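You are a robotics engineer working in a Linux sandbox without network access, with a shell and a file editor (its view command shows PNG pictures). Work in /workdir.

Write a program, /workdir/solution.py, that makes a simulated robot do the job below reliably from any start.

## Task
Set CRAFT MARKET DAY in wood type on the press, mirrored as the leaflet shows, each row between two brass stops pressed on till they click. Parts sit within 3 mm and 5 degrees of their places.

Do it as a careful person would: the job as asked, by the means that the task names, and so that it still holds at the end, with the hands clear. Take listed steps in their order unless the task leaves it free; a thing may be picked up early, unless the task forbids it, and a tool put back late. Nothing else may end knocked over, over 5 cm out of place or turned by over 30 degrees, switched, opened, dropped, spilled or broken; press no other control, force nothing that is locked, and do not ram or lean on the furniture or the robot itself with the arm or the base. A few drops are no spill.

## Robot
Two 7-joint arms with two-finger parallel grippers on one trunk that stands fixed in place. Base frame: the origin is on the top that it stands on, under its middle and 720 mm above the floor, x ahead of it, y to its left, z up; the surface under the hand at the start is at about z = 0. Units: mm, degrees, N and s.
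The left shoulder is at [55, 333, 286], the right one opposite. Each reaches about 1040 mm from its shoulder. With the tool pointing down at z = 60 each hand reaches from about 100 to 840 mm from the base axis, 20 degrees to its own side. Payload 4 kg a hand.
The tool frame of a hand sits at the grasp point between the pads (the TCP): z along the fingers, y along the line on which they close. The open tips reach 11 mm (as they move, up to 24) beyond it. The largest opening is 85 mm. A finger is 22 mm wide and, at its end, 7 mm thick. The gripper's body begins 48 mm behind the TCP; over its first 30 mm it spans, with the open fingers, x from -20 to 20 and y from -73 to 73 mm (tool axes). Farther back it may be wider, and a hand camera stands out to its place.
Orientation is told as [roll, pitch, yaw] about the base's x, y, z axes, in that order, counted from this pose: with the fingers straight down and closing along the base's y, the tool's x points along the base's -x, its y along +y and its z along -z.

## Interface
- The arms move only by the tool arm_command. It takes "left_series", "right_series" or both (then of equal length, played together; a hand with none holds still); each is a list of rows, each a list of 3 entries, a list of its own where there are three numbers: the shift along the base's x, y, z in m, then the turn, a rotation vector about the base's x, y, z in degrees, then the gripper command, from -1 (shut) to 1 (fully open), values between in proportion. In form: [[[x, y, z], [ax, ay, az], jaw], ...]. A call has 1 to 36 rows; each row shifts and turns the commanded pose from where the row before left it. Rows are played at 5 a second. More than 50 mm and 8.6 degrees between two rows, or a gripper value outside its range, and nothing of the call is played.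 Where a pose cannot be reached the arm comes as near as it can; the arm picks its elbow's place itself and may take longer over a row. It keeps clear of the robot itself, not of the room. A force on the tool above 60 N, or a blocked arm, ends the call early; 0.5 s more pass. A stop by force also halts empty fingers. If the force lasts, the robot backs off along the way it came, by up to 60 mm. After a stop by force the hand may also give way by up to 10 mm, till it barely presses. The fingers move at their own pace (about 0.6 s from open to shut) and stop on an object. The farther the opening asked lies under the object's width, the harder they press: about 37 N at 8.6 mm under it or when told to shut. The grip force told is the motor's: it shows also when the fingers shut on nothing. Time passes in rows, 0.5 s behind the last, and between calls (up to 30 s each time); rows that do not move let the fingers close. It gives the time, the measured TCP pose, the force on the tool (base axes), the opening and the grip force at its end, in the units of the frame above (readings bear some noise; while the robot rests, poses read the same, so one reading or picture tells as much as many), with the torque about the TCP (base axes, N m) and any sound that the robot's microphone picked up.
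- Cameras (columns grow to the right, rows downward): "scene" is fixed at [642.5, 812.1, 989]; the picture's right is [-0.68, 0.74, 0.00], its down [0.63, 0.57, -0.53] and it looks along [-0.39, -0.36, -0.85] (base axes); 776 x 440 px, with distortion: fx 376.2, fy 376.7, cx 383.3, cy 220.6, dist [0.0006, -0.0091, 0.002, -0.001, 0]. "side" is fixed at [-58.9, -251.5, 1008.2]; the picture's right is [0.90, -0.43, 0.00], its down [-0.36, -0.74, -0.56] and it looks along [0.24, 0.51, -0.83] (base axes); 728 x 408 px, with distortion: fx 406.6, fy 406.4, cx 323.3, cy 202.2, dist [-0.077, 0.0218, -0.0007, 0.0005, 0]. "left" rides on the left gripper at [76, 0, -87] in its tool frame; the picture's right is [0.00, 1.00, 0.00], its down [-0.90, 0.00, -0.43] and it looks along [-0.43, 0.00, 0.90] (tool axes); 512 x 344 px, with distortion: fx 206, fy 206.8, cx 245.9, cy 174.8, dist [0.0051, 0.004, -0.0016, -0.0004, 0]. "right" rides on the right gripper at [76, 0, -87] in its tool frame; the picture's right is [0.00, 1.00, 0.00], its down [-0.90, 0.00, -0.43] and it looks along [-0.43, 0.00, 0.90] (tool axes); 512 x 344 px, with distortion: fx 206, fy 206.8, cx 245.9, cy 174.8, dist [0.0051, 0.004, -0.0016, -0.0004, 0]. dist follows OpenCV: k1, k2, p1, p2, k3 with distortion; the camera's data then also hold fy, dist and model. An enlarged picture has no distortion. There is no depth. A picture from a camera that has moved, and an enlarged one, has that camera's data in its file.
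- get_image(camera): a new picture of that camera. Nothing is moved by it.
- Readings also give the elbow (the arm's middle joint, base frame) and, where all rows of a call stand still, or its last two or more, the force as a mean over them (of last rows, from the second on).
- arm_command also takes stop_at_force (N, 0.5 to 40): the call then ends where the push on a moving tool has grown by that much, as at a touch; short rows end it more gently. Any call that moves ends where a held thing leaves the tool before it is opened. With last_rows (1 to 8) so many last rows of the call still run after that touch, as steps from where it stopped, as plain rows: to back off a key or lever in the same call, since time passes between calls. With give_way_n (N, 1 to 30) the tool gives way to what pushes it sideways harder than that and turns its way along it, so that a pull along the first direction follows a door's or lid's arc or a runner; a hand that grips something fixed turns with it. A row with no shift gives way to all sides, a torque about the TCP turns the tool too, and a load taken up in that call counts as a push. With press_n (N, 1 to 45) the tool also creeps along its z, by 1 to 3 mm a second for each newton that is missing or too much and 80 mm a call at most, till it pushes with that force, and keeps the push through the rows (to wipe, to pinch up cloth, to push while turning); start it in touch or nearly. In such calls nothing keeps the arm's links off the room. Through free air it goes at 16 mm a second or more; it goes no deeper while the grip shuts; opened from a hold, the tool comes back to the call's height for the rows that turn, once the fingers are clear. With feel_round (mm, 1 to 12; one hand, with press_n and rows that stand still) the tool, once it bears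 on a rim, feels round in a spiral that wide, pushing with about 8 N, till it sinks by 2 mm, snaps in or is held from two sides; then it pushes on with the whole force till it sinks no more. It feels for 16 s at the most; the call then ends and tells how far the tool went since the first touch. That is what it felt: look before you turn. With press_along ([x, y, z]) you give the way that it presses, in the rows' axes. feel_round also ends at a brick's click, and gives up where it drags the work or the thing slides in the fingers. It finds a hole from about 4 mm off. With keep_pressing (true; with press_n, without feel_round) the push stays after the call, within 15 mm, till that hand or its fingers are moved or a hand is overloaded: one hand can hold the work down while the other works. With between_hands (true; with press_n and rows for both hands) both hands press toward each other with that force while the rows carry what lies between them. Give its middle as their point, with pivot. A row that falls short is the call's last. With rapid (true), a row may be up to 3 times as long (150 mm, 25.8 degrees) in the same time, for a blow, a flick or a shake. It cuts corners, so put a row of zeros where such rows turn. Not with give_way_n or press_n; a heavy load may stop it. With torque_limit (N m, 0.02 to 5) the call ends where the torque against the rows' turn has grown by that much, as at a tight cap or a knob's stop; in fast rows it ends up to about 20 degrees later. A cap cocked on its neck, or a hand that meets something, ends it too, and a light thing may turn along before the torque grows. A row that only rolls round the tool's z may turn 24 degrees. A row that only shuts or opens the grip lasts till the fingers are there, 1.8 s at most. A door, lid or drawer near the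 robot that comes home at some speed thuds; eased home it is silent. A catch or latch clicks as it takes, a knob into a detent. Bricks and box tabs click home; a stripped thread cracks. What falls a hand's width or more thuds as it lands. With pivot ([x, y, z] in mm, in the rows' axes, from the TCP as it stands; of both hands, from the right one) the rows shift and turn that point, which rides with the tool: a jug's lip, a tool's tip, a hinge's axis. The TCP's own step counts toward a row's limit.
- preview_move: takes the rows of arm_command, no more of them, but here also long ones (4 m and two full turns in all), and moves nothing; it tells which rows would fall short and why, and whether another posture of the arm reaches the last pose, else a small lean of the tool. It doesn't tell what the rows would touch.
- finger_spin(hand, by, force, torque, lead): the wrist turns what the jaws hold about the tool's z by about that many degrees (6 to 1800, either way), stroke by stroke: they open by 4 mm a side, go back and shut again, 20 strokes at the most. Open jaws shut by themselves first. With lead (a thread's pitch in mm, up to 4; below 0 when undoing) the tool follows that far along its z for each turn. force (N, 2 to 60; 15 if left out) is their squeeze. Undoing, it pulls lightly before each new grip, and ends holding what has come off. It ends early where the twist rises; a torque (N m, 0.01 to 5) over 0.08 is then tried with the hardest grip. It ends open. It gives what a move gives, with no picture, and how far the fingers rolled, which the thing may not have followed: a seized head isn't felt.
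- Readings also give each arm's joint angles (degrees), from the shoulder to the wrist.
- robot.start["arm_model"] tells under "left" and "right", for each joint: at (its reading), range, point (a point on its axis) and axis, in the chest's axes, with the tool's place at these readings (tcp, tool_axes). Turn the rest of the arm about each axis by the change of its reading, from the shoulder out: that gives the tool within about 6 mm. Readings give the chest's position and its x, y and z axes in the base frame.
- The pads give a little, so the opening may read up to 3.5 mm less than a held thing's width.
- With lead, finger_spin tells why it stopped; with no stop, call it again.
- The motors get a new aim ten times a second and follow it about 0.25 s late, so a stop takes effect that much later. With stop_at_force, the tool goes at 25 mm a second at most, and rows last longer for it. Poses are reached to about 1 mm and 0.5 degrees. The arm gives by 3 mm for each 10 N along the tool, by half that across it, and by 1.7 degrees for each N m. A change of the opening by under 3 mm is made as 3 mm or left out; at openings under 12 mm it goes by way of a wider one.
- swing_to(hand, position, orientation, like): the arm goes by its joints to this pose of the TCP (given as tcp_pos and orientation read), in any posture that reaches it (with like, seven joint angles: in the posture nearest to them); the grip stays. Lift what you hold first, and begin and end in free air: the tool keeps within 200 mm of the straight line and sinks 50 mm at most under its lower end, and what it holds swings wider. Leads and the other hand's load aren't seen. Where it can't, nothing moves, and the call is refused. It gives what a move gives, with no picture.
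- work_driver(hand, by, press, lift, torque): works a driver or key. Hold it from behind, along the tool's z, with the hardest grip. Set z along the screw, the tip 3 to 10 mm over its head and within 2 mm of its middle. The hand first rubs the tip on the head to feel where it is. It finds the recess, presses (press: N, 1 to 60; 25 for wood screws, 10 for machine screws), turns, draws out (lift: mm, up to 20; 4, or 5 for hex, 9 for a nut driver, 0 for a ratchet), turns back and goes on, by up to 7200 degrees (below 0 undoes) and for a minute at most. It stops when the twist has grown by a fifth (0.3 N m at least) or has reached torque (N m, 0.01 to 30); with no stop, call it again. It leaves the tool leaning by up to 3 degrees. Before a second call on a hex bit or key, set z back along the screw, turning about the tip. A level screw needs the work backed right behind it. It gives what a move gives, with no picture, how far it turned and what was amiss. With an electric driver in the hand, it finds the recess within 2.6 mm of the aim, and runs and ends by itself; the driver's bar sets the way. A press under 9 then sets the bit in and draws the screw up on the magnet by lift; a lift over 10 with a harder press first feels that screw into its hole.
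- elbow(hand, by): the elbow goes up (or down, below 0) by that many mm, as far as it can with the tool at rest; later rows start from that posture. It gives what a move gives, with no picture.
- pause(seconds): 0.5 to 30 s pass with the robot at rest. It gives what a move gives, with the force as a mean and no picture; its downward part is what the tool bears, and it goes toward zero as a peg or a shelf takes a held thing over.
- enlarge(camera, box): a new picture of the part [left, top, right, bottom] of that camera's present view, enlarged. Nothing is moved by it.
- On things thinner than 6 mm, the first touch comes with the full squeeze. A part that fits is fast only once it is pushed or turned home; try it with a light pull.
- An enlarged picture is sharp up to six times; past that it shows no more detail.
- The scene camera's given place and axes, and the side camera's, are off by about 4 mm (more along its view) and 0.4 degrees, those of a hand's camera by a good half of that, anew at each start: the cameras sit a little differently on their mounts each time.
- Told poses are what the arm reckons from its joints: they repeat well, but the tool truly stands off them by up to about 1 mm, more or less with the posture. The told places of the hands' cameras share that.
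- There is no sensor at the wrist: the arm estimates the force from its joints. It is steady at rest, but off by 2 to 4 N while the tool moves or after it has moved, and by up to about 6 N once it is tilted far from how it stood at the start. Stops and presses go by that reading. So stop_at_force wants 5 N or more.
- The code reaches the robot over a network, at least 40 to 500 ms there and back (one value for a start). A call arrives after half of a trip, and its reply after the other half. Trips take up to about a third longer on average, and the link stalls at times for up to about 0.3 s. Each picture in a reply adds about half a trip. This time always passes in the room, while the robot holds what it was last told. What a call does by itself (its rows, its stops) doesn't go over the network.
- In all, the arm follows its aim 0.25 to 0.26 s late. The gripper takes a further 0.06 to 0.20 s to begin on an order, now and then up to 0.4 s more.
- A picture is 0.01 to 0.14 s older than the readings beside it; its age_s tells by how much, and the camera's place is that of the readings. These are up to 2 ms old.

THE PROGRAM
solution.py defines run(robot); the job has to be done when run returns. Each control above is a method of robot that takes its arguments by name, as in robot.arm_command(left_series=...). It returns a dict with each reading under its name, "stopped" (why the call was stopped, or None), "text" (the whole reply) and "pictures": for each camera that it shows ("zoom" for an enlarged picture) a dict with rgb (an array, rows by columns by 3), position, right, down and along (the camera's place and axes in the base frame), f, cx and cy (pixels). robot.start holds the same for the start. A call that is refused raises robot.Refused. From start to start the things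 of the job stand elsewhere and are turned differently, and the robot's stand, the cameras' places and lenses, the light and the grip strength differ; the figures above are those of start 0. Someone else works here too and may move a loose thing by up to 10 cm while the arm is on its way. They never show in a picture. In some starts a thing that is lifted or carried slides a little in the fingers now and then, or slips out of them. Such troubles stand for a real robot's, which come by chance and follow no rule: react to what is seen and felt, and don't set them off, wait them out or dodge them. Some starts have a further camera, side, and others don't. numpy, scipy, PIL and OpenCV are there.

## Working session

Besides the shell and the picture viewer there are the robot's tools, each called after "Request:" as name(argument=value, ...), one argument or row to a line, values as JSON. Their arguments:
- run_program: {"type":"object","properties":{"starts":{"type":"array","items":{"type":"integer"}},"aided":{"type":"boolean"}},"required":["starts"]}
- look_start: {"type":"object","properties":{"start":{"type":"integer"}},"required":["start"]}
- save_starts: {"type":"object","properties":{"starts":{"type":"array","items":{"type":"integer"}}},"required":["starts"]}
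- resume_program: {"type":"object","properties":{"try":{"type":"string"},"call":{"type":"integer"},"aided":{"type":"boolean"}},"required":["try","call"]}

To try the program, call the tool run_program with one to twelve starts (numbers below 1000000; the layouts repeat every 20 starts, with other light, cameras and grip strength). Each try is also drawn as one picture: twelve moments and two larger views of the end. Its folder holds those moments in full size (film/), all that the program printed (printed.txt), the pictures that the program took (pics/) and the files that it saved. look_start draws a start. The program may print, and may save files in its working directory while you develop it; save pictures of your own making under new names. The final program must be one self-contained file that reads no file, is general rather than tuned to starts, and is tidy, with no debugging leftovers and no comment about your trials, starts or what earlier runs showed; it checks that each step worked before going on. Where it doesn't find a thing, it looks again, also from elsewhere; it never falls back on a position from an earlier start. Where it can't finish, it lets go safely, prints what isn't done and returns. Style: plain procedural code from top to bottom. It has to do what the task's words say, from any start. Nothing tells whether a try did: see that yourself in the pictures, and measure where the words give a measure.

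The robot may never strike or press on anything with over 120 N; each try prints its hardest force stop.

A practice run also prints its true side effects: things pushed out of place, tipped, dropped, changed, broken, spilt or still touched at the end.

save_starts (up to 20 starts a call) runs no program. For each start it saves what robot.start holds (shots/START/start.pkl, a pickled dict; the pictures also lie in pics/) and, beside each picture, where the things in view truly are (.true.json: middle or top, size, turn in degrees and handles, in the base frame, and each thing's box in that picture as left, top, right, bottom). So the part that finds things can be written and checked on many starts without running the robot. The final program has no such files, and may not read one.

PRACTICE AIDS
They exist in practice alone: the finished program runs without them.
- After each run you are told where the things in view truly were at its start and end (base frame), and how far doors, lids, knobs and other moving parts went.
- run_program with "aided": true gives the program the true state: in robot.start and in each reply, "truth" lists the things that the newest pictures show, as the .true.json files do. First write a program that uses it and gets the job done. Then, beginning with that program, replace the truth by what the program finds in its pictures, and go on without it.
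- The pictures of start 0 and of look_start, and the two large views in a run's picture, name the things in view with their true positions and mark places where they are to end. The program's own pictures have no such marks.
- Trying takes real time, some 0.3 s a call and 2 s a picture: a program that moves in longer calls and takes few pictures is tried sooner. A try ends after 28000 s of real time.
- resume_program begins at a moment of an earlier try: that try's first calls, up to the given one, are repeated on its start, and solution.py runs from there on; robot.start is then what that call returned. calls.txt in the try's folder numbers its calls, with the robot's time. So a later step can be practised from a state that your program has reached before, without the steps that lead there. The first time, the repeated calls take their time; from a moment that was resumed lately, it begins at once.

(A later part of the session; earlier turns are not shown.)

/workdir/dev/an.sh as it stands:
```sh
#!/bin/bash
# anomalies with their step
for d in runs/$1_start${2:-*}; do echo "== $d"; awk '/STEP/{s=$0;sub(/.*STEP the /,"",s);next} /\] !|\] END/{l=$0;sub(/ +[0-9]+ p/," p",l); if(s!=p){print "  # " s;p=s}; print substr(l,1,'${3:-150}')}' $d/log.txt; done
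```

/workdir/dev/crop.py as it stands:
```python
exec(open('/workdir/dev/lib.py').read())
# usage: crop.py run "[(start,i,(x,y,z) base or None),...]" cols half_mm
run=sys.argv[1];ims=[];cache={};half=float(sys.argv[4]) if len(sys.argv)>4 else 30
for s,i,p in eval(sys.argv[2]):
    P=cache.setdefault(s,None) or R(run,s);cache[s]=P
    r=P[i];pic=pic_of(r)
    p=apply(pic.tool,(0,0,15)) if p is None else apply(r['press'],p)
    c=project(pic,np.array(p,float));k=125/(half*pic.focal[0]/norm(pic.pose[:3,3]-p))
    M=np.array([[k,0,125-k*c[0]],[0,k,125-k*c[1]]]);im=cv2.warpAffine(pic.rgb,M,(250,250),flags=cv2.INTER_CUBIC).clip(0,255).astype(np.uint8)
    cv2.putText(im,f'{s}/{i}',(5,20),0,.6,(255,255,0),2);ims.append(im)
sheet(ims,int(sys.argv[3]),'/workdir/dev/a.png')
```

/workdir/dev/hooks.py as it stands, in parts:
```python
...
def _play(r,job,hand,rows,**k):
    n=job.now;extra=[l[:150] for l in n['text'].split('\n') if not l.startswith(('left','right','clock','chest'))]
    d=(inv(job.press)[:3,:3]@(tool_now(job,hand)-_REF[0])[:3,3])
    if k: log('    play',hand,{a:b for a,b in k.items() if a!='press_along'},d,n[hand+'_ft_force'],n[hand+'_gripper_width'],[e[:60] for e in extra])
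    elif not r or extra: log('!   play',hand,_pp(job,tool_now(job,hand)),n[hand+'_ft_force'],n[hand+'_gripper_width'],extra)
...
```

```bash
cd /workdir && cat > dev/an2.sh <<'E'
#!/bin/bash
dev/an.sh $1 "$2" ${3:-170} | awk '!/preview|! carry False|! deliver None|free_hand False|!  travel|! picked False/' | sed 's/ \+/ /g; s/\. / /g; s/\.\]/]/g; s/-0\b/0/g; s/array//g; s/np.float64//g; s/\[ /[/g'
E
chmod +x dev/an2.sh; dev/an2.sh 023 0 | head -50; dev/an2.sh 023 6 | head -30
```

```text
== runs/023_start0
 # right stop of CRAFT
[109.2 p12] ! play right [198 -9 88 30 0 0] [0.9, 0.5, 0.5] 0.0 ['stopped in row 4 (right hand): the held thing left the tool; the commanded pose is now t
 # right stop of MARKET
[219.2 p22] ! seat_stop False
[254.0 p24] ! play right [118 0 89 0 0 0] [2.6, 1.2, 1.2] 0.0 ['stops so far: 1, the hardest at 62 N']
[254.8 p24] ! play right [118 1 89 0 0 0] [2.5, 1.3, 1.4] 0.0 ['stops so far: 1, the hardest at 62 N']
[257.6 p24] ! play right [118 1 70 75 0 0] [1.9, 0.8, 2.0] 0.0 ['stops so far: 1, the hardest at 62 N']
[266.4 p24] ! play right [120 0 60 75 0 0] [2.4, 1.9, 0.5] 0.0 ['stops so far: 1, the hardest at 62 N']
[267.2 p24] ! play right [119 0 60 75 0 0] [2.2, 1.9, 0.5] 0.0 ['stops so far: 1, the hardest at 62 N']
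[271.6 p24] ! play right [120 -5 78 -61 1 0] [3.5, 3.0, 2.5] 0.0 ['stops so far: 1, the hardest at 62 N']
[272.6 p24] ! play right [119 2 70 -75 0 0] [1.2, 1.5, 0.7] 0.0 ['stops so far: 1, the hardest at 62 N']
[281.5 p24] ! play right [120 0 61 -75 0 0] [0.3, 0.1, 0.8] 0.0 ['stops so far: 1, the hardest at 62 N']
[282.3 p24] ! play right [120 1 61 -75 0 0] [0.3, 0.3, -1.0] 0.0 ['stops so far: 1, the hardest at 62 N']
[285.0 p24] ! play right [118 1 71 -151 0 0] [1.9, 2.6, 1.1] 0.0 ['stops so far: 1, the hardest at 62 N']
[295.8 p24] ! play right [118 0 62 -150 0 0] [2.6, 1.6, 0.6] 0.0 ['stops so far: 1, the hardest at 62 N']
[296.6 p24] ! play right [118 0 62 -150 0 0] [2.6, 1.4, 0.1] 0.0 ['stops so far: 1, the hardest at 62 N']
[300.9 p24] ! play right [118 -7 80 -7 1 0] [2.5, 0.7, 0.4] 0.0 ['stops so far: 1, the hardest at 62 N']
[304.8 p24] ! play right [117 2 71 120 0 0] [1.7, 1.6, 1.6] 0.0 ['stops so far: 1, the hardest at 62 N']
[315.7 p24] ! play right [119 2 62 120 0 0] [1.4, 1.6, 0.5] 0.0 ['stops so far: 1, the hardest at 62 N']
[316.5 p24] ! play right [119 2 62 120 0 0] [1.6, 1.7, 0.3] 0.0 ['stops so far: 1, the hardest at 62 N']
[320.9 p24] ! play right [120 -4 79 -16 1 0] [1.4, 0.0, 1.4] 0.0 ['stops so far: 1, the hardest at 62 N']
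[321.9 p24] ! play right [118 1 70 -30 0 0] [1.5, 2.3, 1.7] 0.0 ['stops so far: 1, the hardest at 62 N']
[330.7 p24] ! play right [119 2 62 -30 0 0] [2.6, 2.0, 0.9] 0.0 ['stops so far: 1, the hardest at 62 N']
[330.7 p24] ! press_home False
[330.7 p24] ! take_back the right stop of MARKET
[330.7 p24] !stray stop [117 0 25 0 0 0] lean 0 low 25.0
[330.7 p24] !plan relay stop right 2.05 20 [0 0 27 0 0 0] [117 0 52 -150 0 0] [240 0 30 -150 0 0]
[333.3 p24] ! play right [119 1 63 -30 0 0] [1.5, 1.8, 0.8] 28.1 ['stops so far: 1, the hardest at 62 N']
[337.3 p24] ! play right [118 -1 87 -150 0 0] [1.7, 0.7, 0.0] 28.1 ['stops so far: 1, the hardest at 62 N']
[339.0 p25] ! doubt stop
[344.7 p25] ! play right [854 139 298 -122 0 0] [1.2, 0.5, 0.7] 28.1 ['stops so far: 1, the hardest at 62 N']
[345.5 p25] ! play right [895 146 310 -120 0 0] [2.4, 1.2, 0.5] 28.1 ['stops so far: 1, the hardest at 62 N']
[350.6 p25] ! play left [-200 27 279 -162 6 0] [-1.3, -1.2, 0.1] 85.1 ['stops so far: 1, the hardest at 62 N']
[353.6 p25] ! play left [73 44 171 135 20 0] [0.4, 0.2, 1.3] 85.1 ['stops so far: 1, the hardest at 62 N']
[358.6 p26] ! play left [153 50 184 -150 0 0] [0.5, 0.4, 0.7] 85.1 ['stops so far: 1, the hardest at 62 N']
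[361.9 p27] ! play left [-10 227 180 -150 10 0] [0.8, 1.3, 0.9] 85.1 ['stops so far: 1, the hardest at 62 N']
[365.4 p28] ! play left [-59 34 231 150 20 0] [0.2, 0.3, 0.1] 85.1 ['stops so far: 1, the hardest at 62 N']
[368.8 p29] ! play left [65 290 172 150 20 0] [0.0, -1.1, 0.0] 85.1 ['stops so far: 1, the hardest at 62 N']
[371.7 p30] ! play left [152 120 179 135 10 0] [1.4, -1.1, 1.0] 85.1 ['stops so far: 1, the hardest at 62 N']
[374.9 p31] ! play left [-93 104 181 165 10 0] [1.2, 0.9, 0.4] 85.1 ['stops so far: 1, the hardest at 62 N']
[378.1 p32] ! play left [-509 11 240 -165 10 0] [1.4, 1.4, 0.7] 85.1 ['stops so far: 1, the hardest at 62 N']
[381.8 p33] ! play right [896 146 310 -120 0 0] [3.0, 2.1, 0.7] 28.1 ['stops so far: 1, the hardest at 62 N']
[386.9 p33] ! play left [-391 -77 306 -28 0 0] [-1.1, 0.4, 1.9] 85.1 ['stops so far: 1, the hardest at 62 N']
[387.7 p33] ! play left [-384 -82 310 -20 0 0] [-1.9, 1.0, 0.3] 85.1 ['stops so far: 1, the hardest at 62 N']
[391.8 p33] ! play right [210 126 87 -165 0 0] [0.6, 1.7, 1.1] 28.1 ['stops so far: 1, the hardest at 62 N']
[393.5 p34] ! play right [212 125 55 -165 0 0] [0.7, 1.3, 1.5] 28.1 ['stops so far: 1, the hardest at 62 N']
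[396.6 p34] ! play right [210 125 28 -165 0 0] [1.2, 1.0, 1.3] 20.1 ['stops so far: 1, the hardest at 62 N']
[397.8 p34] ! play right [210 125 88 -165 0 0] [0.7, 0.7, 0.4] 20.1 ['stops so far: 1, the hardest at 62 N']
[399.7 p34] ! play right [157 53 98 -150 0 0] [1.4, 1.8, 0.3] 20.1 ['stops so far: 1, the hardest at 62 N']
== runs/023_start6
 # right stop of CRAFT
[142.1 p14] !DROP stop [99 69 100 0 -25 0]
[171.8 p19] !match_any ['stop'] [146 74 22] [16, 17, 18] ('stop', ([362.8, -496.9, 35.3]), 157, 0.85)
[171.8 p19] !stray stop [144 73 42 41 152 6] lean 157 low 25.3
[171.8 p19] !plan relay stop right 11.24 20 [15 0 -15 180 35 180] [152 74 61 179 -12 1] [301 211 28 150 55 0]
[202.5 p20] !stray stop [314 203 10 110 -30 110] lean 90 low 0.0
[202.5 p20] !plan relay stop right 5.46 20 [19 0 26 0 45 0] [336 191 29 150 -45 0] [344 129 29 150 45 0]
[241.7 p22] ! doubt stop
 # right stop of MARKET
[305.0 p27] !DROP stop [163 -74 108 179 -48 0]
[354.1 p32] !match_any ['stop'] [114 -96 22] [29, 30, 31] ('stop', ([195.6, -462.7, 29.8]), 90, 0.77)
[354.1 p32] !stray stop [118 -89 30 103 36 -100] lean 90 low 19.7
[354.1 p32] !plan relay stop right 9.74 20 [-25 0 0 180 -75 180] [116 -88 55 -139 -15 4] [246 -37 38 -150 -15 0]
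[377.1 p33] !stray stop [246 -37 10 110 30 -110] lean 90 low 0.0
[377.1 p33] !plan relay stop right 8.39 20 [-20 0 5 180 -85 180] [242 -39 30 -150 -5 0] [402 41 33 -150 -5 0]
[387.6 p35] ! doubt stop
[409.3 p37] ! doubt stop
[439.5 p41] !match_any ['stop'] [240 -36 22] [38, 39, 40] ('stop', ([249.3, -591.9, 10.5]), 90, 0.69)
[439.5 p41] !stray stop [236 -44 11 -19 90 31] lean 90 low 0.5
[439.5 p41] !plan relay stop right 7.12 20 [22 0 22 0 55 0] [253 -30 32 -153 -35 8] [389 59 25 120 55 0]
[452.6 p43] ! doubt stop
[482.2 p47] !match_any ['stop'] [242 -38 22] [44, 45, 46] ('stop', ([250 , -590.9, 8.9]), 90, 0.71)
[482.2 p47] !stray stop [235 -43 9 -19 90 29] lean 90 low -1.1
[482.2 p47] !plan relay stop right 8.09 20 [22 0 22 0 55 0] [255 -34 30 -145 -35 -8] [389 59 25 120 55 0]
[497.5 p49] ! doubt stop
[503.9 p50] !stray stop [241 -39 14 0 180 0] lean 180 low 0.0
[503.9 p50] !plan relay stop right 12.4 20 [15 0 -15 180 35 180] [255 -35 29 -165 -35 0] [389 59 28 120 55 0]
[515.8 p52] ! doubt stop
[533.0 p54] ! doubt stop
```

```bash
cd /workdir && sed -i "s/('left','right','clock','chest')/('left','right','clock','chest','stops so far')/" dev/hooks.py && sed -i 's#/preview|#/preview|! +play.*\\[.stops so far|#' dev/an2.sh && sed -n '/^\[ 109.2/,/^\[ 266.4/p' runs/023_start0/log.txt | awk '!/ fit | travel /' | cut -c1-190| sed 's/ \+/ /g'; dev/an2.sh 023 0 | tail -n +12
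```

```text
[ 109.2 76 p12] ! play right [198. -9. 88. 30. 0. 0.] [0.9, 0.5, 0.5] 0.0 ['stopped in row 4 (right hand): the held thing left the tool; the commanded pose is now the measured one
[ 109.2 76 p12] picked True 0.0 [ 0.44 -0.01 -0.78 -0.03 0.3 0.28]
[ 109.2 76 p12] ! carry False
[ 109.2 76 p12] ! deliver None
[ 109.2 76 p12] ! free_hand False [198. -9. 88. 30. 0. 0.]
[ 123.7 86 p13] scan [198. -9. 20.] True ['stop'] 19 [[359.0, -29.0], [198.0, -9.0], [462.0, -350.0], [552.0, 172.0]]
[ 134.9 94 p13] elbow {'hand': 'right', 'by': 71.36002899371749} [-67.1, -121.0, 628.1] [32.0, -149.7, 665.1] None
[ 137.0 95 p14] scan [359. -29. 20.] True ['stop'] 19 [[365.0, -31.0], [198.0, -9.0], [462.0, -350.0], [552.0, 172.0]]
[ 140.5 98 p15] scan [365. -31. 22.] True ['stop'] 19 [[365.0, -29.0], [365.0, -31.0], [198.0, -9.0], [462.0, -350.0], [552.0, 172.0]]
[ 144.6 101 p15] elbow {'hand': 'right', 'by': 187.8128757808247} [419.1, -520.0, 397.0] [385.0, -314.2, 552.1] None
[ 147.8 102 p16] scan [365. -31. 22.] True [] 20 [[198.0, -9.0], [462.0, -350.0], [552.0, 172.0]]
[ 147.8 102 p16] STEP the right stop of CRAFT
[ 147.8 104 p16] plan stop right 0.43 20 [ 0. 0. 27. 0. 0. 0.] [ 219. -148. 27. 90. 0. -0.] [90. 72. 52. 0. 0. 0.]
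[ 159.0 111 p17] play right {'stop_at_force': 8} [ 0.73 -0.12 -0.62] [1.5, 0.5, 2.6] 28.1 []
[ 161.5 112 p17] picked True 20.1 [ 0.1 0.02 -0.09 0.04 0.02 0.34]
[ 165.4 118 p19] held [ 0.55 1. -0.45 0.12 0.34 0. ] 1.0
[ 165.4 118 p19] sight [ 0.92 1.23 0. -0.16 0.13 0.04] in hand [-0.62 0.96 0.37 -0.08 0.36 0.34]
[ 168.4 120 p19] play right {'stop_at_force': 8} [ 2.73 0.35 11.08] [1.8, 0.1, 0.9] 20.1 []
[ 172.6 124 p19] play right {'press_n': 9} [-0.17 0.25 0.78] [-0.8, -1.2, 8.7] 20.1 []
[ 179.9 129 p19] play right {'press_n': 25} [-0.37 1.24 11.48] [-2.7, -8.7, 24.3] 0.0 ['heard: snap']
[ 180.7 130 p19] STEP the right stop of MARKET
[ 180.7 131 p19] plan stop right 0.41 20 [ 0. 0. 27. 0. 0. 0.] [362. -30. 27. 45. 0. 0.] [117. 0. 52. 0. 0. 0.]
[ 190.7 138 p20] play right {'stop_at_force': 8} [2.91 1.49 0.15] [0.8, 1.4, 1.7] 28.1 []
[ 193.3 140 p20] picked True 20.1 [0.18 0.09 0.38 0.2 0.06 0.13]
[ 196.2 145 p22] held [-0.58 0.8 -0.04 0.17 -0.08 -0. ] 0.77
[ 196.2 145 p22] sight [ 0.61 0.85 0. 0.18 0.09 -0.09] in hand [ 0.8 0.82 0.42 0.03 -0.02 0.13]
[ 199.2 147 p22] play right {'stop_at_force': 8} [ 2.32 0.62 11.43] [2.1, 0.1, 1.1] 20.1 []
[ 202.4 150 p22] play right {'press_n': 9} [0.03 0.31 8.83] [0.5, -2.3, 7.5] 20.1 []
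[ 219.2 167 p22] play right {'press_n': 10, 'feel_round': 3} [-0.26 -7.59 5.23] [2.0, -0.9, 9.0] 19.8 ['the right tool went since the first touch: [-7.8, 0.2, -3.7]']
[ 219.2 167 p22] ! seat_stop False
[ 220.3 169 p24] held [ 0.53 -0.14 0.59 0.15 0. 0. ] 0.77
[ 220.3 169 p24] sight [ 0.96 0.98 0. 0.29 -0.09 -0.12] in hand [ 0.27 0.61 -0.17 -0.12 -0.02 0.13]
[ 223.0 171 p24] play right {'stop_at_force': 8} [ 2.2 0.63 10.72] [2.3, -0.4, 1.5] 19.8 []
[ 227.0 175 p24] play right {'press_n': 9} [-0.9 0.72 8.12] [0.9, -3.4, 8.6] 19.8 []
[ 242.2 191 p24] play right {'press_n': 10, 'feel_round': 3} [-1.99 -6.38 1.72] [2.4, 0.7, 1.5] 19.4 ['the right tool went since the first touch: [-6.8, 1.0, -6.4]', 'stopped in row 5 
[ 249.1 197 p24] play right {'press_n': 25} [-2.21 5.02 11.42] [3.8, -5.7, 25.2] 0.0 []
[ 251.8 199 p24] play right {'press_n': 35} [-2.11 5.12 11.22] [2.2, -9.6, 34.5] 0.0 []
[ 253.0 200 p24] play right {'press_n': 45} [-3.83 9.51 1.42] [2.7, 1.2, -0.2] 2.7 ['stops so far: 1, the hardest at 62 N', 'stopped in row 3 (right hand): the force on the tool passe
[ 254.0 201 p24] ! play right [118. 0. 89. -0. 0. -0.] [2.6, 1.2, 1.2] 0.0 ['stops so far: 1, the hardest at 62 N']
[ 254.8 202 p24] ! play right [118. 1. 89. -0. 0. -0.] [2.5, 1.3, 1.4] 0.0 ['stops so far: 1, the hardest at 62 N']
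[ 257.6 204 p24] ! play right [118. 1. 70. 75. -0. 0.] [1.9, 0.8, 2.0] 0.0 ['stops so far: 1, the hardest at 62 N']
[ 260.2 208 p24] play right {'press_n': 25} [-0.3 0.72 6.72] [-1.1, -8.5, 25.1] 0.8 ['stops so far: 1, the hardest at 62 N']
[ 262.8 210 p24] play right {'press_n': 35} [-1.6 1.02 6.72] [-1.6, -9.5, 34.3] 1.1 ['stops so far: 1, the hardest at 62 N']
[ 265.4 212 p24] play right {'press_n': 45} [-1.8 1.02 6.62] [-3.2, -14.1, 45.2] 1.5 ['stops so far: 1, the hardest at 62 N']
[ 266.4 213 p24] ! play right [120. 0. 60. 75. 0. -0.] [2.4, 1.9, -0.5] 0.0 ['stops so far: 1, the hardest at 62 N']
[429.4 p39] !match_any ['stop', 'stop'] [75 11 22] [36, 37, 38] ('stop', ([299.4, 274.7, 30 ]), 19, 0.76)
[486.0 p50] !stray stop [76 8 23 -15 13 61] lean 19 low 20.4
[486.0 p50] !plan relay stop right 2.65 20 [4 0 29 0 10 0] [76 14 52 -103 -9 1] [240 -4 32 -90 10 0]
 # right stop of DAY
 # C of CRAFT
[627.5 p58] !DROP C [55 66 106 0 -35 0]
[664.5 p62] !match_any ['stop', 'C'] [83 45 22] [59, 60, 61] ('C', ([338.5, 268.8, 42.3]), 32, 0.94)
[664.5 p62] !stray C [83 55 33 32 -3 -9] lean 32 low 19.3
[664.5 p62] !plan relay C right 2.38 31 [0 4 27 90 15 0] [81 44 58 81 -17 0] [240 44 30 90 15 0]
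 # R of CRAFT
[756.7 p68] !DROP R [165 61 101 0 -22 0]
 # A of CRAFT
 # F of CRAFT
[839.8 p79] !DROP F [332 -20 110 125 44 1]
[878.2 p84] !match_any ['stop', 'F'] [91 -19 22] [81, 82, 83] ('stop', ([270.2, 262.4, 27.7]), 10, 0.78)
[906.0 p88] !match_any ['F'] [373 -67 22] [85, 86, 87] None
[971.6 p97] !match_any ['F'] [510 182 22] [94, 95, 96] None
[1013.1 p105] !match_any ['F'] [676 174 22] [102, 103, 104] None
[1087.4 p115] !match_any ['F'] [518 302 22] [112, 113, 114] None
[1132.3 p121] !match_any ['F'] [658 174 22] [118, 119, 120] None
[1167.9 p127] !match_any ['F'] [389 -64 22] [124, 125, 126] None
[1205.2 p131] !match_any ['F'] [514 180 22] [128, 129, 130] None
[1205.2 p131] !stray stop [87 -19 21 -9 8 -132] lean 10 low 19.6
[1205.2 p131] !plan relay stop right 3.18 20 [-4 0 29 0 -10 0] [88 -21 50 17 -2 6] [277 78 32 30 -10 0]
[1271.2 p137] !match_any ['F'] [684 186 22] [134, 135, 136] None
[1367.2 p151] !match_any ['F'] [389 -64 22] [148, 149, 150] None
[1385.2 p152] !plan None F
[1390.4 p152] END
```

```bash
cd /workdir && python3 dev/crop.py 023 "[(0,14,(365,-31,9)),(0,15,(365,-31,9)),(0,19,(362,-30,9)),(0,21,None),(0,85,(378,-67,12)),(0,86,(378,-67,12)),(0,87,(378,-67,12)),(0,24,(117,0,30)),(6,19,(144,73,35)),(6,20,(320,200,10)),(6,21,(344,129,7)),(6,34,(242,-39,10)),(6,36,(242,-39,10)),(6,42,(242,-39,10)),(6,48,(242,-39,10)),(6,51,(242,-39,10))]" 4 36
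```

```text
(no output)
```

View /workdir/dev/a.png

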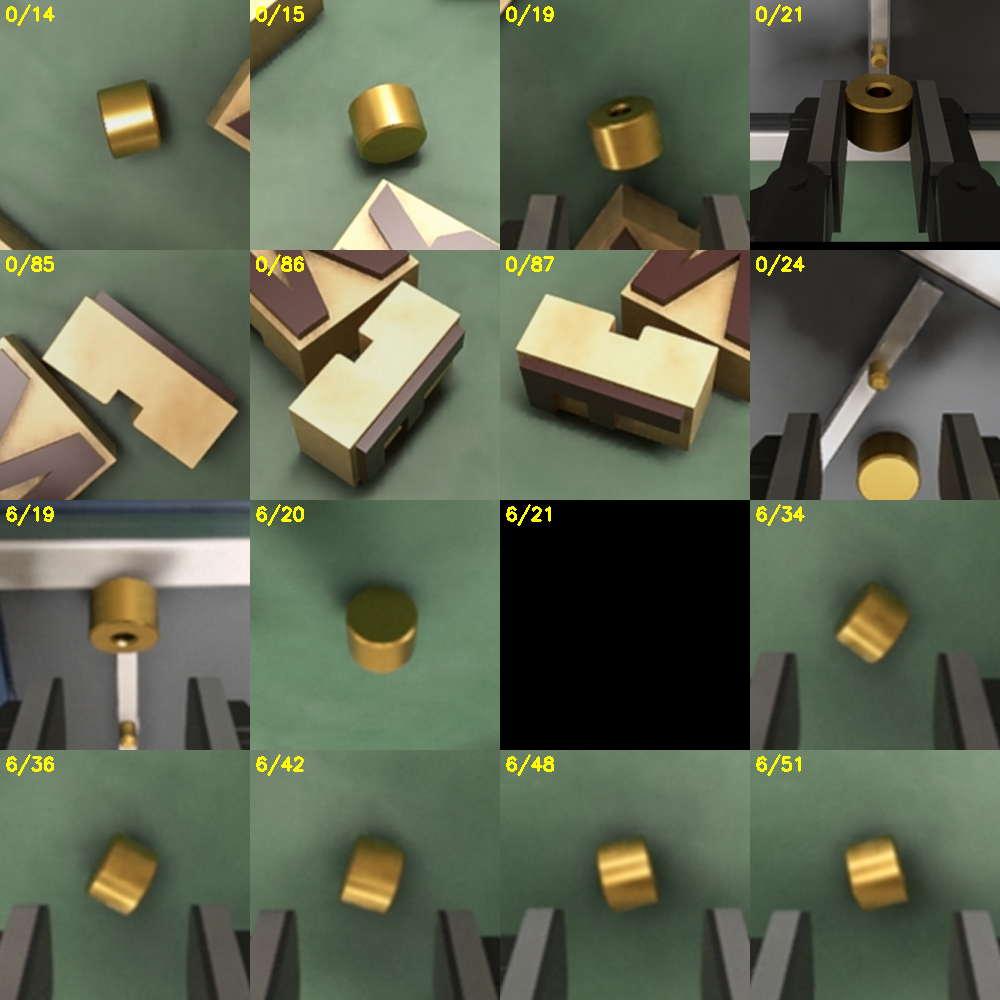

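```bash
cd /workdir && ls && wc -l src/*.py && cat src/s1_base.py src/s2_fit.py
```

```text
__pycache__
build.sh
dev
pics
runs
shots
solution.py
src
src_017
src_018
src_019
start0
  197 src/s1_base.py
  173 src/s2_fit.py
  187 src/s3_find.py
  107 src/s3b_any.py
  292 src/s4_plan.py
  103 src/s5_move.py
  111 src/s6_prep.py
  137 src/s7_track.py
  161 src/s8_grip.py
  308 src/s9_hand.py
  116 src/sa_main.py
 1892 total
"""Sets CRAFT MARKET DAY in wood type on the press, each row between two brass stops.

Lengths are in mm and angles in degrees; a pose is a 4 x 4 matrix. In the press's frame x runs to
the right and y toward the roller, from the table under the middle of the middle bar. A part's frame
lies in the middle of its underside, and a letter's y points to the top of its glyph.
"""
import collections
import functools
import itertools
import math
from types import SimpleNamespace as Record

import cv2
import numpy as np
from scipy.optimize import least_squares
from scipy.sparse.csgraph import dijkstra
from scipy.spatial import cKDTree
from scipy.spatial.transform import Rotation

# ---------------------------------------------------------------- the things of the job

ROWS = (("CRAFT", 72.0), ("MARKET", 0.0), ("DAY", -72.0))
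STOP = "stop"
WIDTH = dict(F=25, E=27, T=29, C=31, R=33, D=35, K=37, A=39, Y=41, M=46, stop=20)
LENGTH, SHOULDER, TYPE_HEIGHT, STOP_HEIGHT = 50.8, 20.3, 23.3, 14.0
BED, BAR_TOP, STOP_SEAT, PIN_TOP, PLAY = 20.0, 24.0, 24.6, 33.0, 0.4
LEAFLET_LEAN = 25.5
# Outlines of the mirrored glyphs as seen from above; a second outline is a hole.
GLYPHS = {
    "C": [[(-7.3, 23), (-13.5, 16.9), (-13.5, 8.4), (-5.4, 8.4), (-5.4, 15.2), (5.4, 15.2), (5.4, -15.2),
           (-5.4, -15.2), (-5.4, -8.4), (-13.5, -8.4), (-13.5, -16.9), (-7.3, -23), (7.3, -23),
           (13.5, -16.9), (13.5, 16.9), (7.3, 23)]],
    "R": [[(-8.3, 23), (-14.5, 16.9), (-14.5, 1.6), (-8.4, -4.5), (-5, -4.5), (-14.4, -23), (-5.6, -23),
           (4.3, -4.5), (6.4, -4.5), (6.4, -23), (14.5, -23), (14.5, 23)],
          [(6.4, 15.2), (6.4, 3.2), (-6.3, 3.2), (-6.3, 15.2)]],
    "A": [[(-5.3, 23), (-17.5, -23), (-9, -23), (-6.2, -14), (6.2, -14), (9, -23), (17.5, -23), (5.3, 23)],
          [(0, 9.4), (4.3, -6.6), (-4.3, -6.6)]],
    "F": [[(-10.4, 23), (-10.4, 15.2), (2.4, 15.2), (2.4, 3.9), (-7.4, 3.9), (-7.4, -3.9), (2.4, -3.9),
           (2.4, -23), (10.5, -23), (10.5, 23)]],
    "T": [[(12.5, 23), (-12.5, 23), (-12.5, 15.5), (-4.2, 15.5), (-4.2, -23), (4.2, -23), (4.2, 15.5),
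           (12.5, 15.5)]],
    "M": [[(-21, 23), (-21, -23), (-12.9, -23), (-12.9, 9.7), (-3.8, -13.7), (3.8, -13.7), (12.9, 9.7),
           (12.9, -23), (21, -23), (21, 23), (10, 23), (0, -3), (-10, 23)]],
    "K": [[(-16.2, 23), (-2.9, 2), (-16.4, -23), (-6.6, -23), (3, -6.5), (8.4, -6.5), (8.4, -23), (16.5, -23),
           (16.5, 23), (8.4, 23), (8.4, 3.6), (6.8, 3.6), (-6.3, 23)]],
    "E": [[(-11.5, 23), (-11.5, 15.2), (3.4, 15.2), (3.4, 3.9), (-8.2, 3.9), (-8.2, -3.9), (3.4, -3.9),
           (3.4, -15.2), (-11.5, -15.2), (-11.5, -23), (11.5, -23), (11.5, 23)]],
    "D": [[(-9.4, 23), (-15.5, 16.9), (-15.5, -16.9), (-9.4, -23), (15.5, -23), (15.5, 23)],
          [(-7.4, 15.2), (7.4, 15.2), (7.4, -15.2), (-7.4, -15.2)]],
    "Y": [[(18.5, 23), (9.9, 23), (0, 5.8), (-9.9, 23), (-18.5, 23), (-4.6, -3), (-4.6, -23), (4.6, -23),
           (4.6, -3)]],
}
# A row fills the room between its two stops, which gives the places of the pins.
PINS = [(side * (sum(WIDTH[c] + PLAY for c in word) + PLAY + WIDTH[STOP]) / 2, y)
        for side in (1, -1) for word, y in ROWS]


class Trouble(Exception):
    """A step did not work out."""


# ---------------------------------------------------------------- poses

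DOWN = np.diag([-1.0, 1.0, -1.0, 1.0])
inv = np.linalg.inv
norm = np.linalg.norm


def shift(x=0.0, y=0.0, z=0.0):
    pose = np.eye(4)
    pose[:3, 3] = x, y, z
    return pose


def turn(x=0.0, y=0.0, z=0.0):
    pose = np.eye(4)
    pose[:3, :3] = cv2.Rodrigues(np.radians([x, y, z]))[0]
    return pose


def nudge(six):
    return shift(*six[:3]) @ turn(*six[3:])


def six_of(pose):
    return np.r_[pose[:3, 3], Rotation.from_matrix(pose[:3, :3]).as_rotvec(degrees=True)]


def apply(pose, points):
    return np.asarray(points, float) @ pose[:3, :3].T + pose[:3, 3]


def apart(a, b):
    """The level distance between two poses."""
    return norm((a - b)[:2, 3])


def yaw_of(pose):
    return math.degrees(math.atan2(pose[1, 0], pose[0, 0]))


def lean_of(pose):
    return math.degrees(math.acos(np.clip(pose[2, 2], -1, 1)))


def wrap(angle):
    return (angle + 180) % 360 - 180


def corners(xs, ys, zs):
    return np.array(list(itertools.product(xs, ys, zs)), float)


def ring(radius, z, count=32):
    a = np.linspace(0, 2 * np.pi, count, endpoint=False)
    return np.c_[radius * np.cos(a), radius * np.sin(a), np.full(count, z)]


def body_of(kind):
    """The corners of a part's body."""
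    if kind == STOP:
        return np.vstack([ring(10, 0.4), ring(10, STOP_HEIGHT - 0.8), ring(9.2, STOP_HEIGHT)])
    return corners((-WIDTH[kind] / 2, WIDTH[kind] / 2), (-LENGTH / 2, LENGTH / 2), (0, SHOULDER))


def hull_of(kind):
    """The corners of a part with its glyph."""
    face = [] if kind == STOP else [(x, y, TYPE_HEIGHT) for x, y in GLYPHS[kind][0]]
    return np.array([*body_of(kind), *face])


def middle_of(kind):
    return shift(z=(STOP_HEIGHT if kind == STOP else TYPE_HEIGHT - 1) / 2)


def lowest(kind, pose):
    return apply(pose, hull_of(kind))[:, 2].min()


def resting(kind, turned):
    """The pose of a part that is turned in this way and rests on the origin."""
    pose = turned @ inv(middle_of(kind))
    return shift(z=-round(lowest(kind, pose))) @ pose


# ---------------------------------------------------------------- the shape of the robot

HANDS = ("left", "right")
CAMERA = shift(76, 0, -87) @ turn(y=-25.4) @ turn(z=90)
UPPER_ARM, FOREARM, HAND_LENGTH = 421.0, 314.0, 310.0
SHORTEST, LONGEST = 243.0, 733.0


def tip_of(opening):
    """How far the fingertips reach beyond the TCP."""
    return 0.96 * math.sqrt(57.15 ** 2 - (opening / 2 - 5) ** 2) - 30.4


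def gripper_prisms(opening):
    """The gripper as prisms along the tool's x: half length, outline in y and z, spacing of test points."""
    y, tip = opening / 2, tip_of(opening)
    knuckle = (61 + 0.12 * opening, -62 - 0.25 * opening)
    finger = [(11, [(y, tip), (y + 7.5, tip), (y + 7.5, tip - 38), (y, tip - 38)], 5),
              (9, [(y + 7, tip - 5), (y + 14, tip - 12), (y + 14, tip - 40), (y + 7, tip - 40)], 8),
              (14, [(y + 3, tip - 35), (y + 17, tip - 35), (y + 32, tip - 46), (y + 32, tip - 58), (y, tip - 52)], 9),
              (20, [(y - 2, tip - 46), (y + 12, tip - 50), (22, -80), (6, -76)], 15),
              (14, [(y + 20, tip - 56), (y + 32, tip - 56), knuckle, (34, -92), (26, -80)], 15)]
    other = [(half, [(-a, b) for a, b in outline], step) for half, outline, step in finger]
    return finger + other + [(21, [(-32, -66), (32, -66), (38, -95), (-38, -95)], 15)]


def gripper_blocks(opening):
    return [np.array([(x, y, z) for x in (-half, half) for y, z in outline])
            for half, outline, _ in gripper_prisms(opening)]


def balls(points, radius=0.0):
    return np.c_[points, np.full(len(points), radius)]


@functools.lru_cache(maxsize=None)
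def hand_shape(opening):
    """The hand as groups of balls (x, y, z, radius) in the tool's frame."""
    groups = []
    for half, outline, step in gripper_prisms(opening):
        rim = np.vstack([np.linspace(a, b, math.ceil(math.dist(a, b) / step), endpoint=False)
                         for a, b in zip(outline, outline[1:] + outline[:1])])
        points = [(x, y, z) for x in np.linspace(-half, half, math.ceil(2 * half / step) + 1) for y, z in rim]
        groups.append(balls(points, 0.0 if step < 9 else 2.0))
    camera = balls(corners((70, 88), (-12, 0, 12), (-105, -88)), 16)
    plug = balls(corners((-46,), (-12, 0, 12), (-130, -115, -100)), 12)
    fin = balls(corners((40, 58), (-28, 0, 28), (-162,)), 28)
    body = balls(corners((0,), (0,), np.arange(-115, -300, -22)), 48)
    return (np.vstack(groups[0:2] + groups[5:7]), np.vstack(groups[2:5] + groups[7:]),
            np.vstack([camera, plug, fin, body, balls([(0, 0, -HAND_LENGTH)], 72)]))


# ---------------------------------------------------------------- fitting outlines to pictures

# Colour weights that are higher on the inner side of an edge than on its outer side.
BRIGHT, WARM, BRASS, YELLOW, RED, NOT_YELLOW, EITHER = range(7)
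CONTRASTS = np.array([(0.33, 0.33, 0.33), (1, 0, -1), (1.3, -0.8, -0.5), (0.5, 0.5, -1), (1, -1, 0),
                      (-0.15, -1, 0.8), (0.33, 0.33, 0.33)], np.float32)


def picture_from(shot, mount=np.eye(4), balance=1.0):
    told = np.eye(4)
    told[:3] = np.stack([shot["right"], shot["down"], shot["along"], shot["position"]], axis=1)
    told[:3, :3] = Rotation.from_matrix(told[:3, :3]).as_matrix()
    rgb = np.asarray(shot["rgb"], np.float32) * np.float32(balance)
    return Record(rgb=rgb, told=told, pose=told @ mount, dist=shot.get("dist"),
                  focal=np.array([shot["f"], shot.get("fy", shot["f"])]),
                  centre=np.array([shot["cx"], shot["cy"]]), free=np.ones(rgb.shape[:2], np.uint8))


def project(pic, points):
    """Pixels of points in the base frame; those far outside the view land far outside the picture."""
    local = apply(inv(pic.pose), points)
    xy = np.clip(local[..., :2] / np.maximum(local[..., 2:], 1.0), -20, 20)
    if pic.dist is not None:
        k1, k2, p1, p2, k3 = pic.dist
        x, y = xy[..., 0], xy[..., 1]
        r = np.minimum(x * x + y * y, 2.5)
        xy = xy * (1 + k1 * r + k2 * r * r + k3 * r ** 3)[..., None] + np.stack(
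            [2 * p1 * x * y + p2 * (r + 2 * x * x), p1 * (r + 2 * y * y) + 2 * p2 * x * y], axis=-1)
    return xy * pic.focal + pic.centre


def sample(image, pixels, border=cv2.BORDER_REPLICATE):
    return cv2.remap(image, pixels.astype(np.float32), None, cv2.INTER_LINEAR, borderMode=border)


def cover(pic, blocks, grow=2):
    """A copy of the picture in which what lies behind these convex blocks counts as unseen."""
    hidden = np.zeros_like(pic.free)
    for block in blocks:
        if apply(inv(pic.pose), block)[:, 2].max() > 1:
            cv2.fillConvexPoly(hidden, cv2.convexHull(np.int32(np.round(project(pic, block)))), 1)
    hidden = cv2.dilate(hidden, np.ones((2 * grow + 1, 2 * grow + 1), np.uint8))
    return Record(**{**vars(pic), "free": pic.free & (1 - hidden)})


def edges_round(points, contrast):
    """Edges are rows of start, end and contrast; the inner side lies to the left."""
    points = np.asarray(points, float)
    return np.c_[points, np.roll(points, -1, axis=0), np.full(len(points), contrast)]


def silhouette(pic, pose, body, contrast):
    hull = cv2.convexHull(np.float32(project(pic, apply(pose, body))), clockwise=True, returnPoints=False)
    return edges_round(body[hull[:, 0]], contrast)


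def part_edges(kind, outline_contrast=BRASS, flattest=0.0):
    """The edges of a part; a glyph counts only where the sine of the angle of sight is over flattest."""
    def edges_of(pic, pose):
        eye = apply(inv(pose), pic.pose[:3, 3])
        if kind == STOP:
            end = ring(9.2, STOP_HEIGHT) if eye[2] > STOP_HEIGHT / 2 else ring(9.6, 0)
            return np.vstack([silhouette(pic, pose, body_of(kind), outline_contrast), edges_round(end, EITHER)])
        if eye[2] < TYPE_HEIGHT:
            return silhouette(pic, pose, hull_of(kind), WARM)
        edges = [silhouette(pic, pose, body_of(kind), WARM)]
        if eye[2] - TYPE_HEIGHT < flattest * norm(eye):
            # The glyph hides the far edges of the top.
            return edges[0][edges[0][:, 2] * edges[0][:, 5] == 0]
        for outline in GLYPHS[kind]:
            face = edges_round(np.c_[outline, np.full(len(outline), TYPE_HEIGHT)], NOT_YELLOW)
            wall_seen = np.cross(face[:, 3:6] - face[:, :3], eye - face[:, :3])[:, 2] < 0
            face[wall_seen, 2] = face[wall_seen, 5] = SHOULDER
            edges.append(face)
        return np.vstack(edges)
    return edges_of


def press_edges(parts=()):
    """The edges of the bars, the pins and the red mark, or of the parts (kind, pose on the press) that hide them."""
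    def edges_of(pic, pose):
        pin = np.vstack([ring(3, BAR_TOP, 12), ring(3, PIN_TOP - 1, 12), ring(2, PIN_TOP, 12)])
        edges = [edges_round([(-40, -111, BED), (40, -111, BED), (40, -104, BED), (-40, -104, BED)], RED)]
        edges += [silhouette(pic, pose, pin + (x, y, 0), YELLOW) for x, y in PINS
                  if all(apart(place, shift(x, y)) > 8 for _, place in parts)]
        for _, y in ROWS:
            taken = sorted(place[0, 3] + side * (WIDTH[kind] / 2 + 6) for kind, place in parts for side in (-1, 1)
                           if abs(place[1, 3] - y) < 20)
            for x0, x1 in [(-148, taken[0]), (taken[-1], 148)] if taken else [(-148, 148)]:
                bar = np.c_[(x0, x1, x1, x0), y + 3.4 * np.array((-1, -1, 1, 1)), np.full(4, BAR_TOP - 0.3)]
                edges.append(edges_round(bar, BRIGHT)[::2])
        for kind, place in parts:
            own = part_edges(kind)(pic, pose @ place)
            own = own if kind == STOP else own[own[:, 6] != WARM]
            edges.append(np.c_[apply(place, own[:, :3]), apply(place, own[:, 3:6]), own[:, 6]])
        return np.vstack(edges)
    return edges_of


def edge_profiles(pic, pose, edges, reach):
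    """For points along the edges: the contrast across the edge, and how the six motions move them."""
    ends = project(pic, apply(pose, edges[:, :6].reshape(-1, 2, 3)))
    counts = np.clip(norm(ends[:, 1] - ends[:, 0], axis=1) / 5, 1, 60).astype(int)
    along = np.concatenate([(np.arange(n) + 0.5) / n for n in counts])[:, None]
    edges = np.repeat(edges, counts, axis=0)
    points = edges[:, :3] + along * (edges[:, 3:6] - edges[:, :3])
    pixels = project(pic, apply(pose, points))
    tangent = project(pic, apply(pose, points + 0.01 * (edges[:, 3:6] - edges[:, :3]))) - pixels
    seen = sample(pic.free, pixels[None], cv2.BORDER_CONSTANT)[0] > 0
    if seen.sum() < 8:
        return None
    points, pixels, tangent, contrast = points[seen], pixels[seen], tangent[seen], edges[seen, 6].astype(int)
    tangent /= norm(tangent, axis=1, keepdims=True) + 1e-9
    outward = np.c_[-tangent[:, 1], tangent[:, 0]]
    steps = np.arange(-2 * reach - 3, 2 * reach + 4)[None, :, None] / 2
    line = pixels[:, None] + steps * outward[:, None]
    colour = sum(sample(pic.rgb, line + s * tangent[:, None]) for s in (-1.2, 0, 1.2)) / 3
    light = cv2.blur(colour.mean(2), (15, 1))[:, 3:-3]
    change = (colour[:, :-6] + colour[:, 1:-5] + colour[:, 2:-4] - colour[:, 4:-2] - colour[:, 5:-1] - colour[:, 6:]) / 3
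    drop = np.einsum("nsc,nc->ns", change, CONTRASTS[contrast])
    drop[contrast == EITHER] = np.sqrt(np.mean(change[contrast == EITHER] ** 2, axis=2))
    drop *= np.clip(130 / (light + 15), 0.9, 2.6)
    motions = [((project(pic, apply(pose @ nudge(0.01 * unit), points)) - pixels) * outward).sum(1) / 0.01
               for unit in np.eye(6)]
    return drop, np.stack(motions, axis=1)


def all_profiles(pics, pose, edges_of, reach):
    found = [edge_profiles(pic, pose, edges_of(pic, pose), reach) for pic in pics]
    return [np.concatenate(arrays) for arrays in zip(*filter(None, found))]


def fit(pics, pose, edges_of, spread, search=()):
    """Moves a pose till its edges lie on those of the pictures.

    spread tells how far each of the six motions may be off; search lists (motion, range, step) to try
    first. Gives the pose and the share of the visible edges that the pictures bear out.
    """
    first = pose
    if search:
        tries = np.zeros((1, 6))
        for motion, span, step in search:
            tries = (tries[:, None] + np.arange(-span, span + 1e-6, step)[:, None] * np.eye(6)[motion]).reshape(-1, 6)
        found = all_profiles(pics, pose, edges_of, 40)
        if not found:
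            return pose, 0.0
        drop, motions = found
        coarse = max(step * np.percentile(abs(motions[:, motion]), 80) for motion, _, step in search)
        gain = cv2.dilate(np.float32(np.tanh(np.maximum(drop, 0) / 25)), np.ones((1, 2 * int(coarse) + 1)))
        index = np.clip(np.round(2 * tries @ motions.T).astype(int) + 80, 0, 160)
        pose = pose @ nudge(tries[gain[np.arange(len(gain)), index].sum(1).argmax()])
    share = 0.0
    for reach in (6, 6, 4, 4, 3, 2, 2):
        found = all_profiles(pics, pose, edges_of, reach)
        if not found:
            return pose, 0.0
        drop, motions = found
        rows, offsets = np.arange(len(drop)), np.arange(-2 * reach, 2 * reach + 1) / 2
        best = np.clip((drop * np.exp(-0.5 * (offsets / reach) ** 2)).argmax(1), 1, len(offsets) - 2)
        before, peak, after = (drop[rows, best + k] for k in (-1, 0, 1))
        miss = offsets[best] + np.clip(0.25 * (after - before) / np.maximum(2 * peak - before - after, 1e-3), -1, 1)
        trust = np.clip((peak - 4) / 20, 0, 1)
        prior, so_far, step = np.diag(1 / np.square(spread)), six_of(inv(first) @ pose), np.zeros(6)
        for scale in (reach, reach / 2, reach / 3, reach / 3):
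            weight = trust / (1 + ((miss - motions @ step) / scale) ** 2) ** 2
            step = np.linalg.solve(motions.T @ (weight[:, None] * motions) + prior,
                                   motions.T @ (weight * miss) - prior @ so_far)
        pose = pose @ nudge(step)
        near = max(1.3, 0.6 * np.median(norm(motions[:, :3], axis=1)))
        share = float(np.mean((peak > 8) & (abs(miss - motions @ step) < near)))
    return pose, share
```

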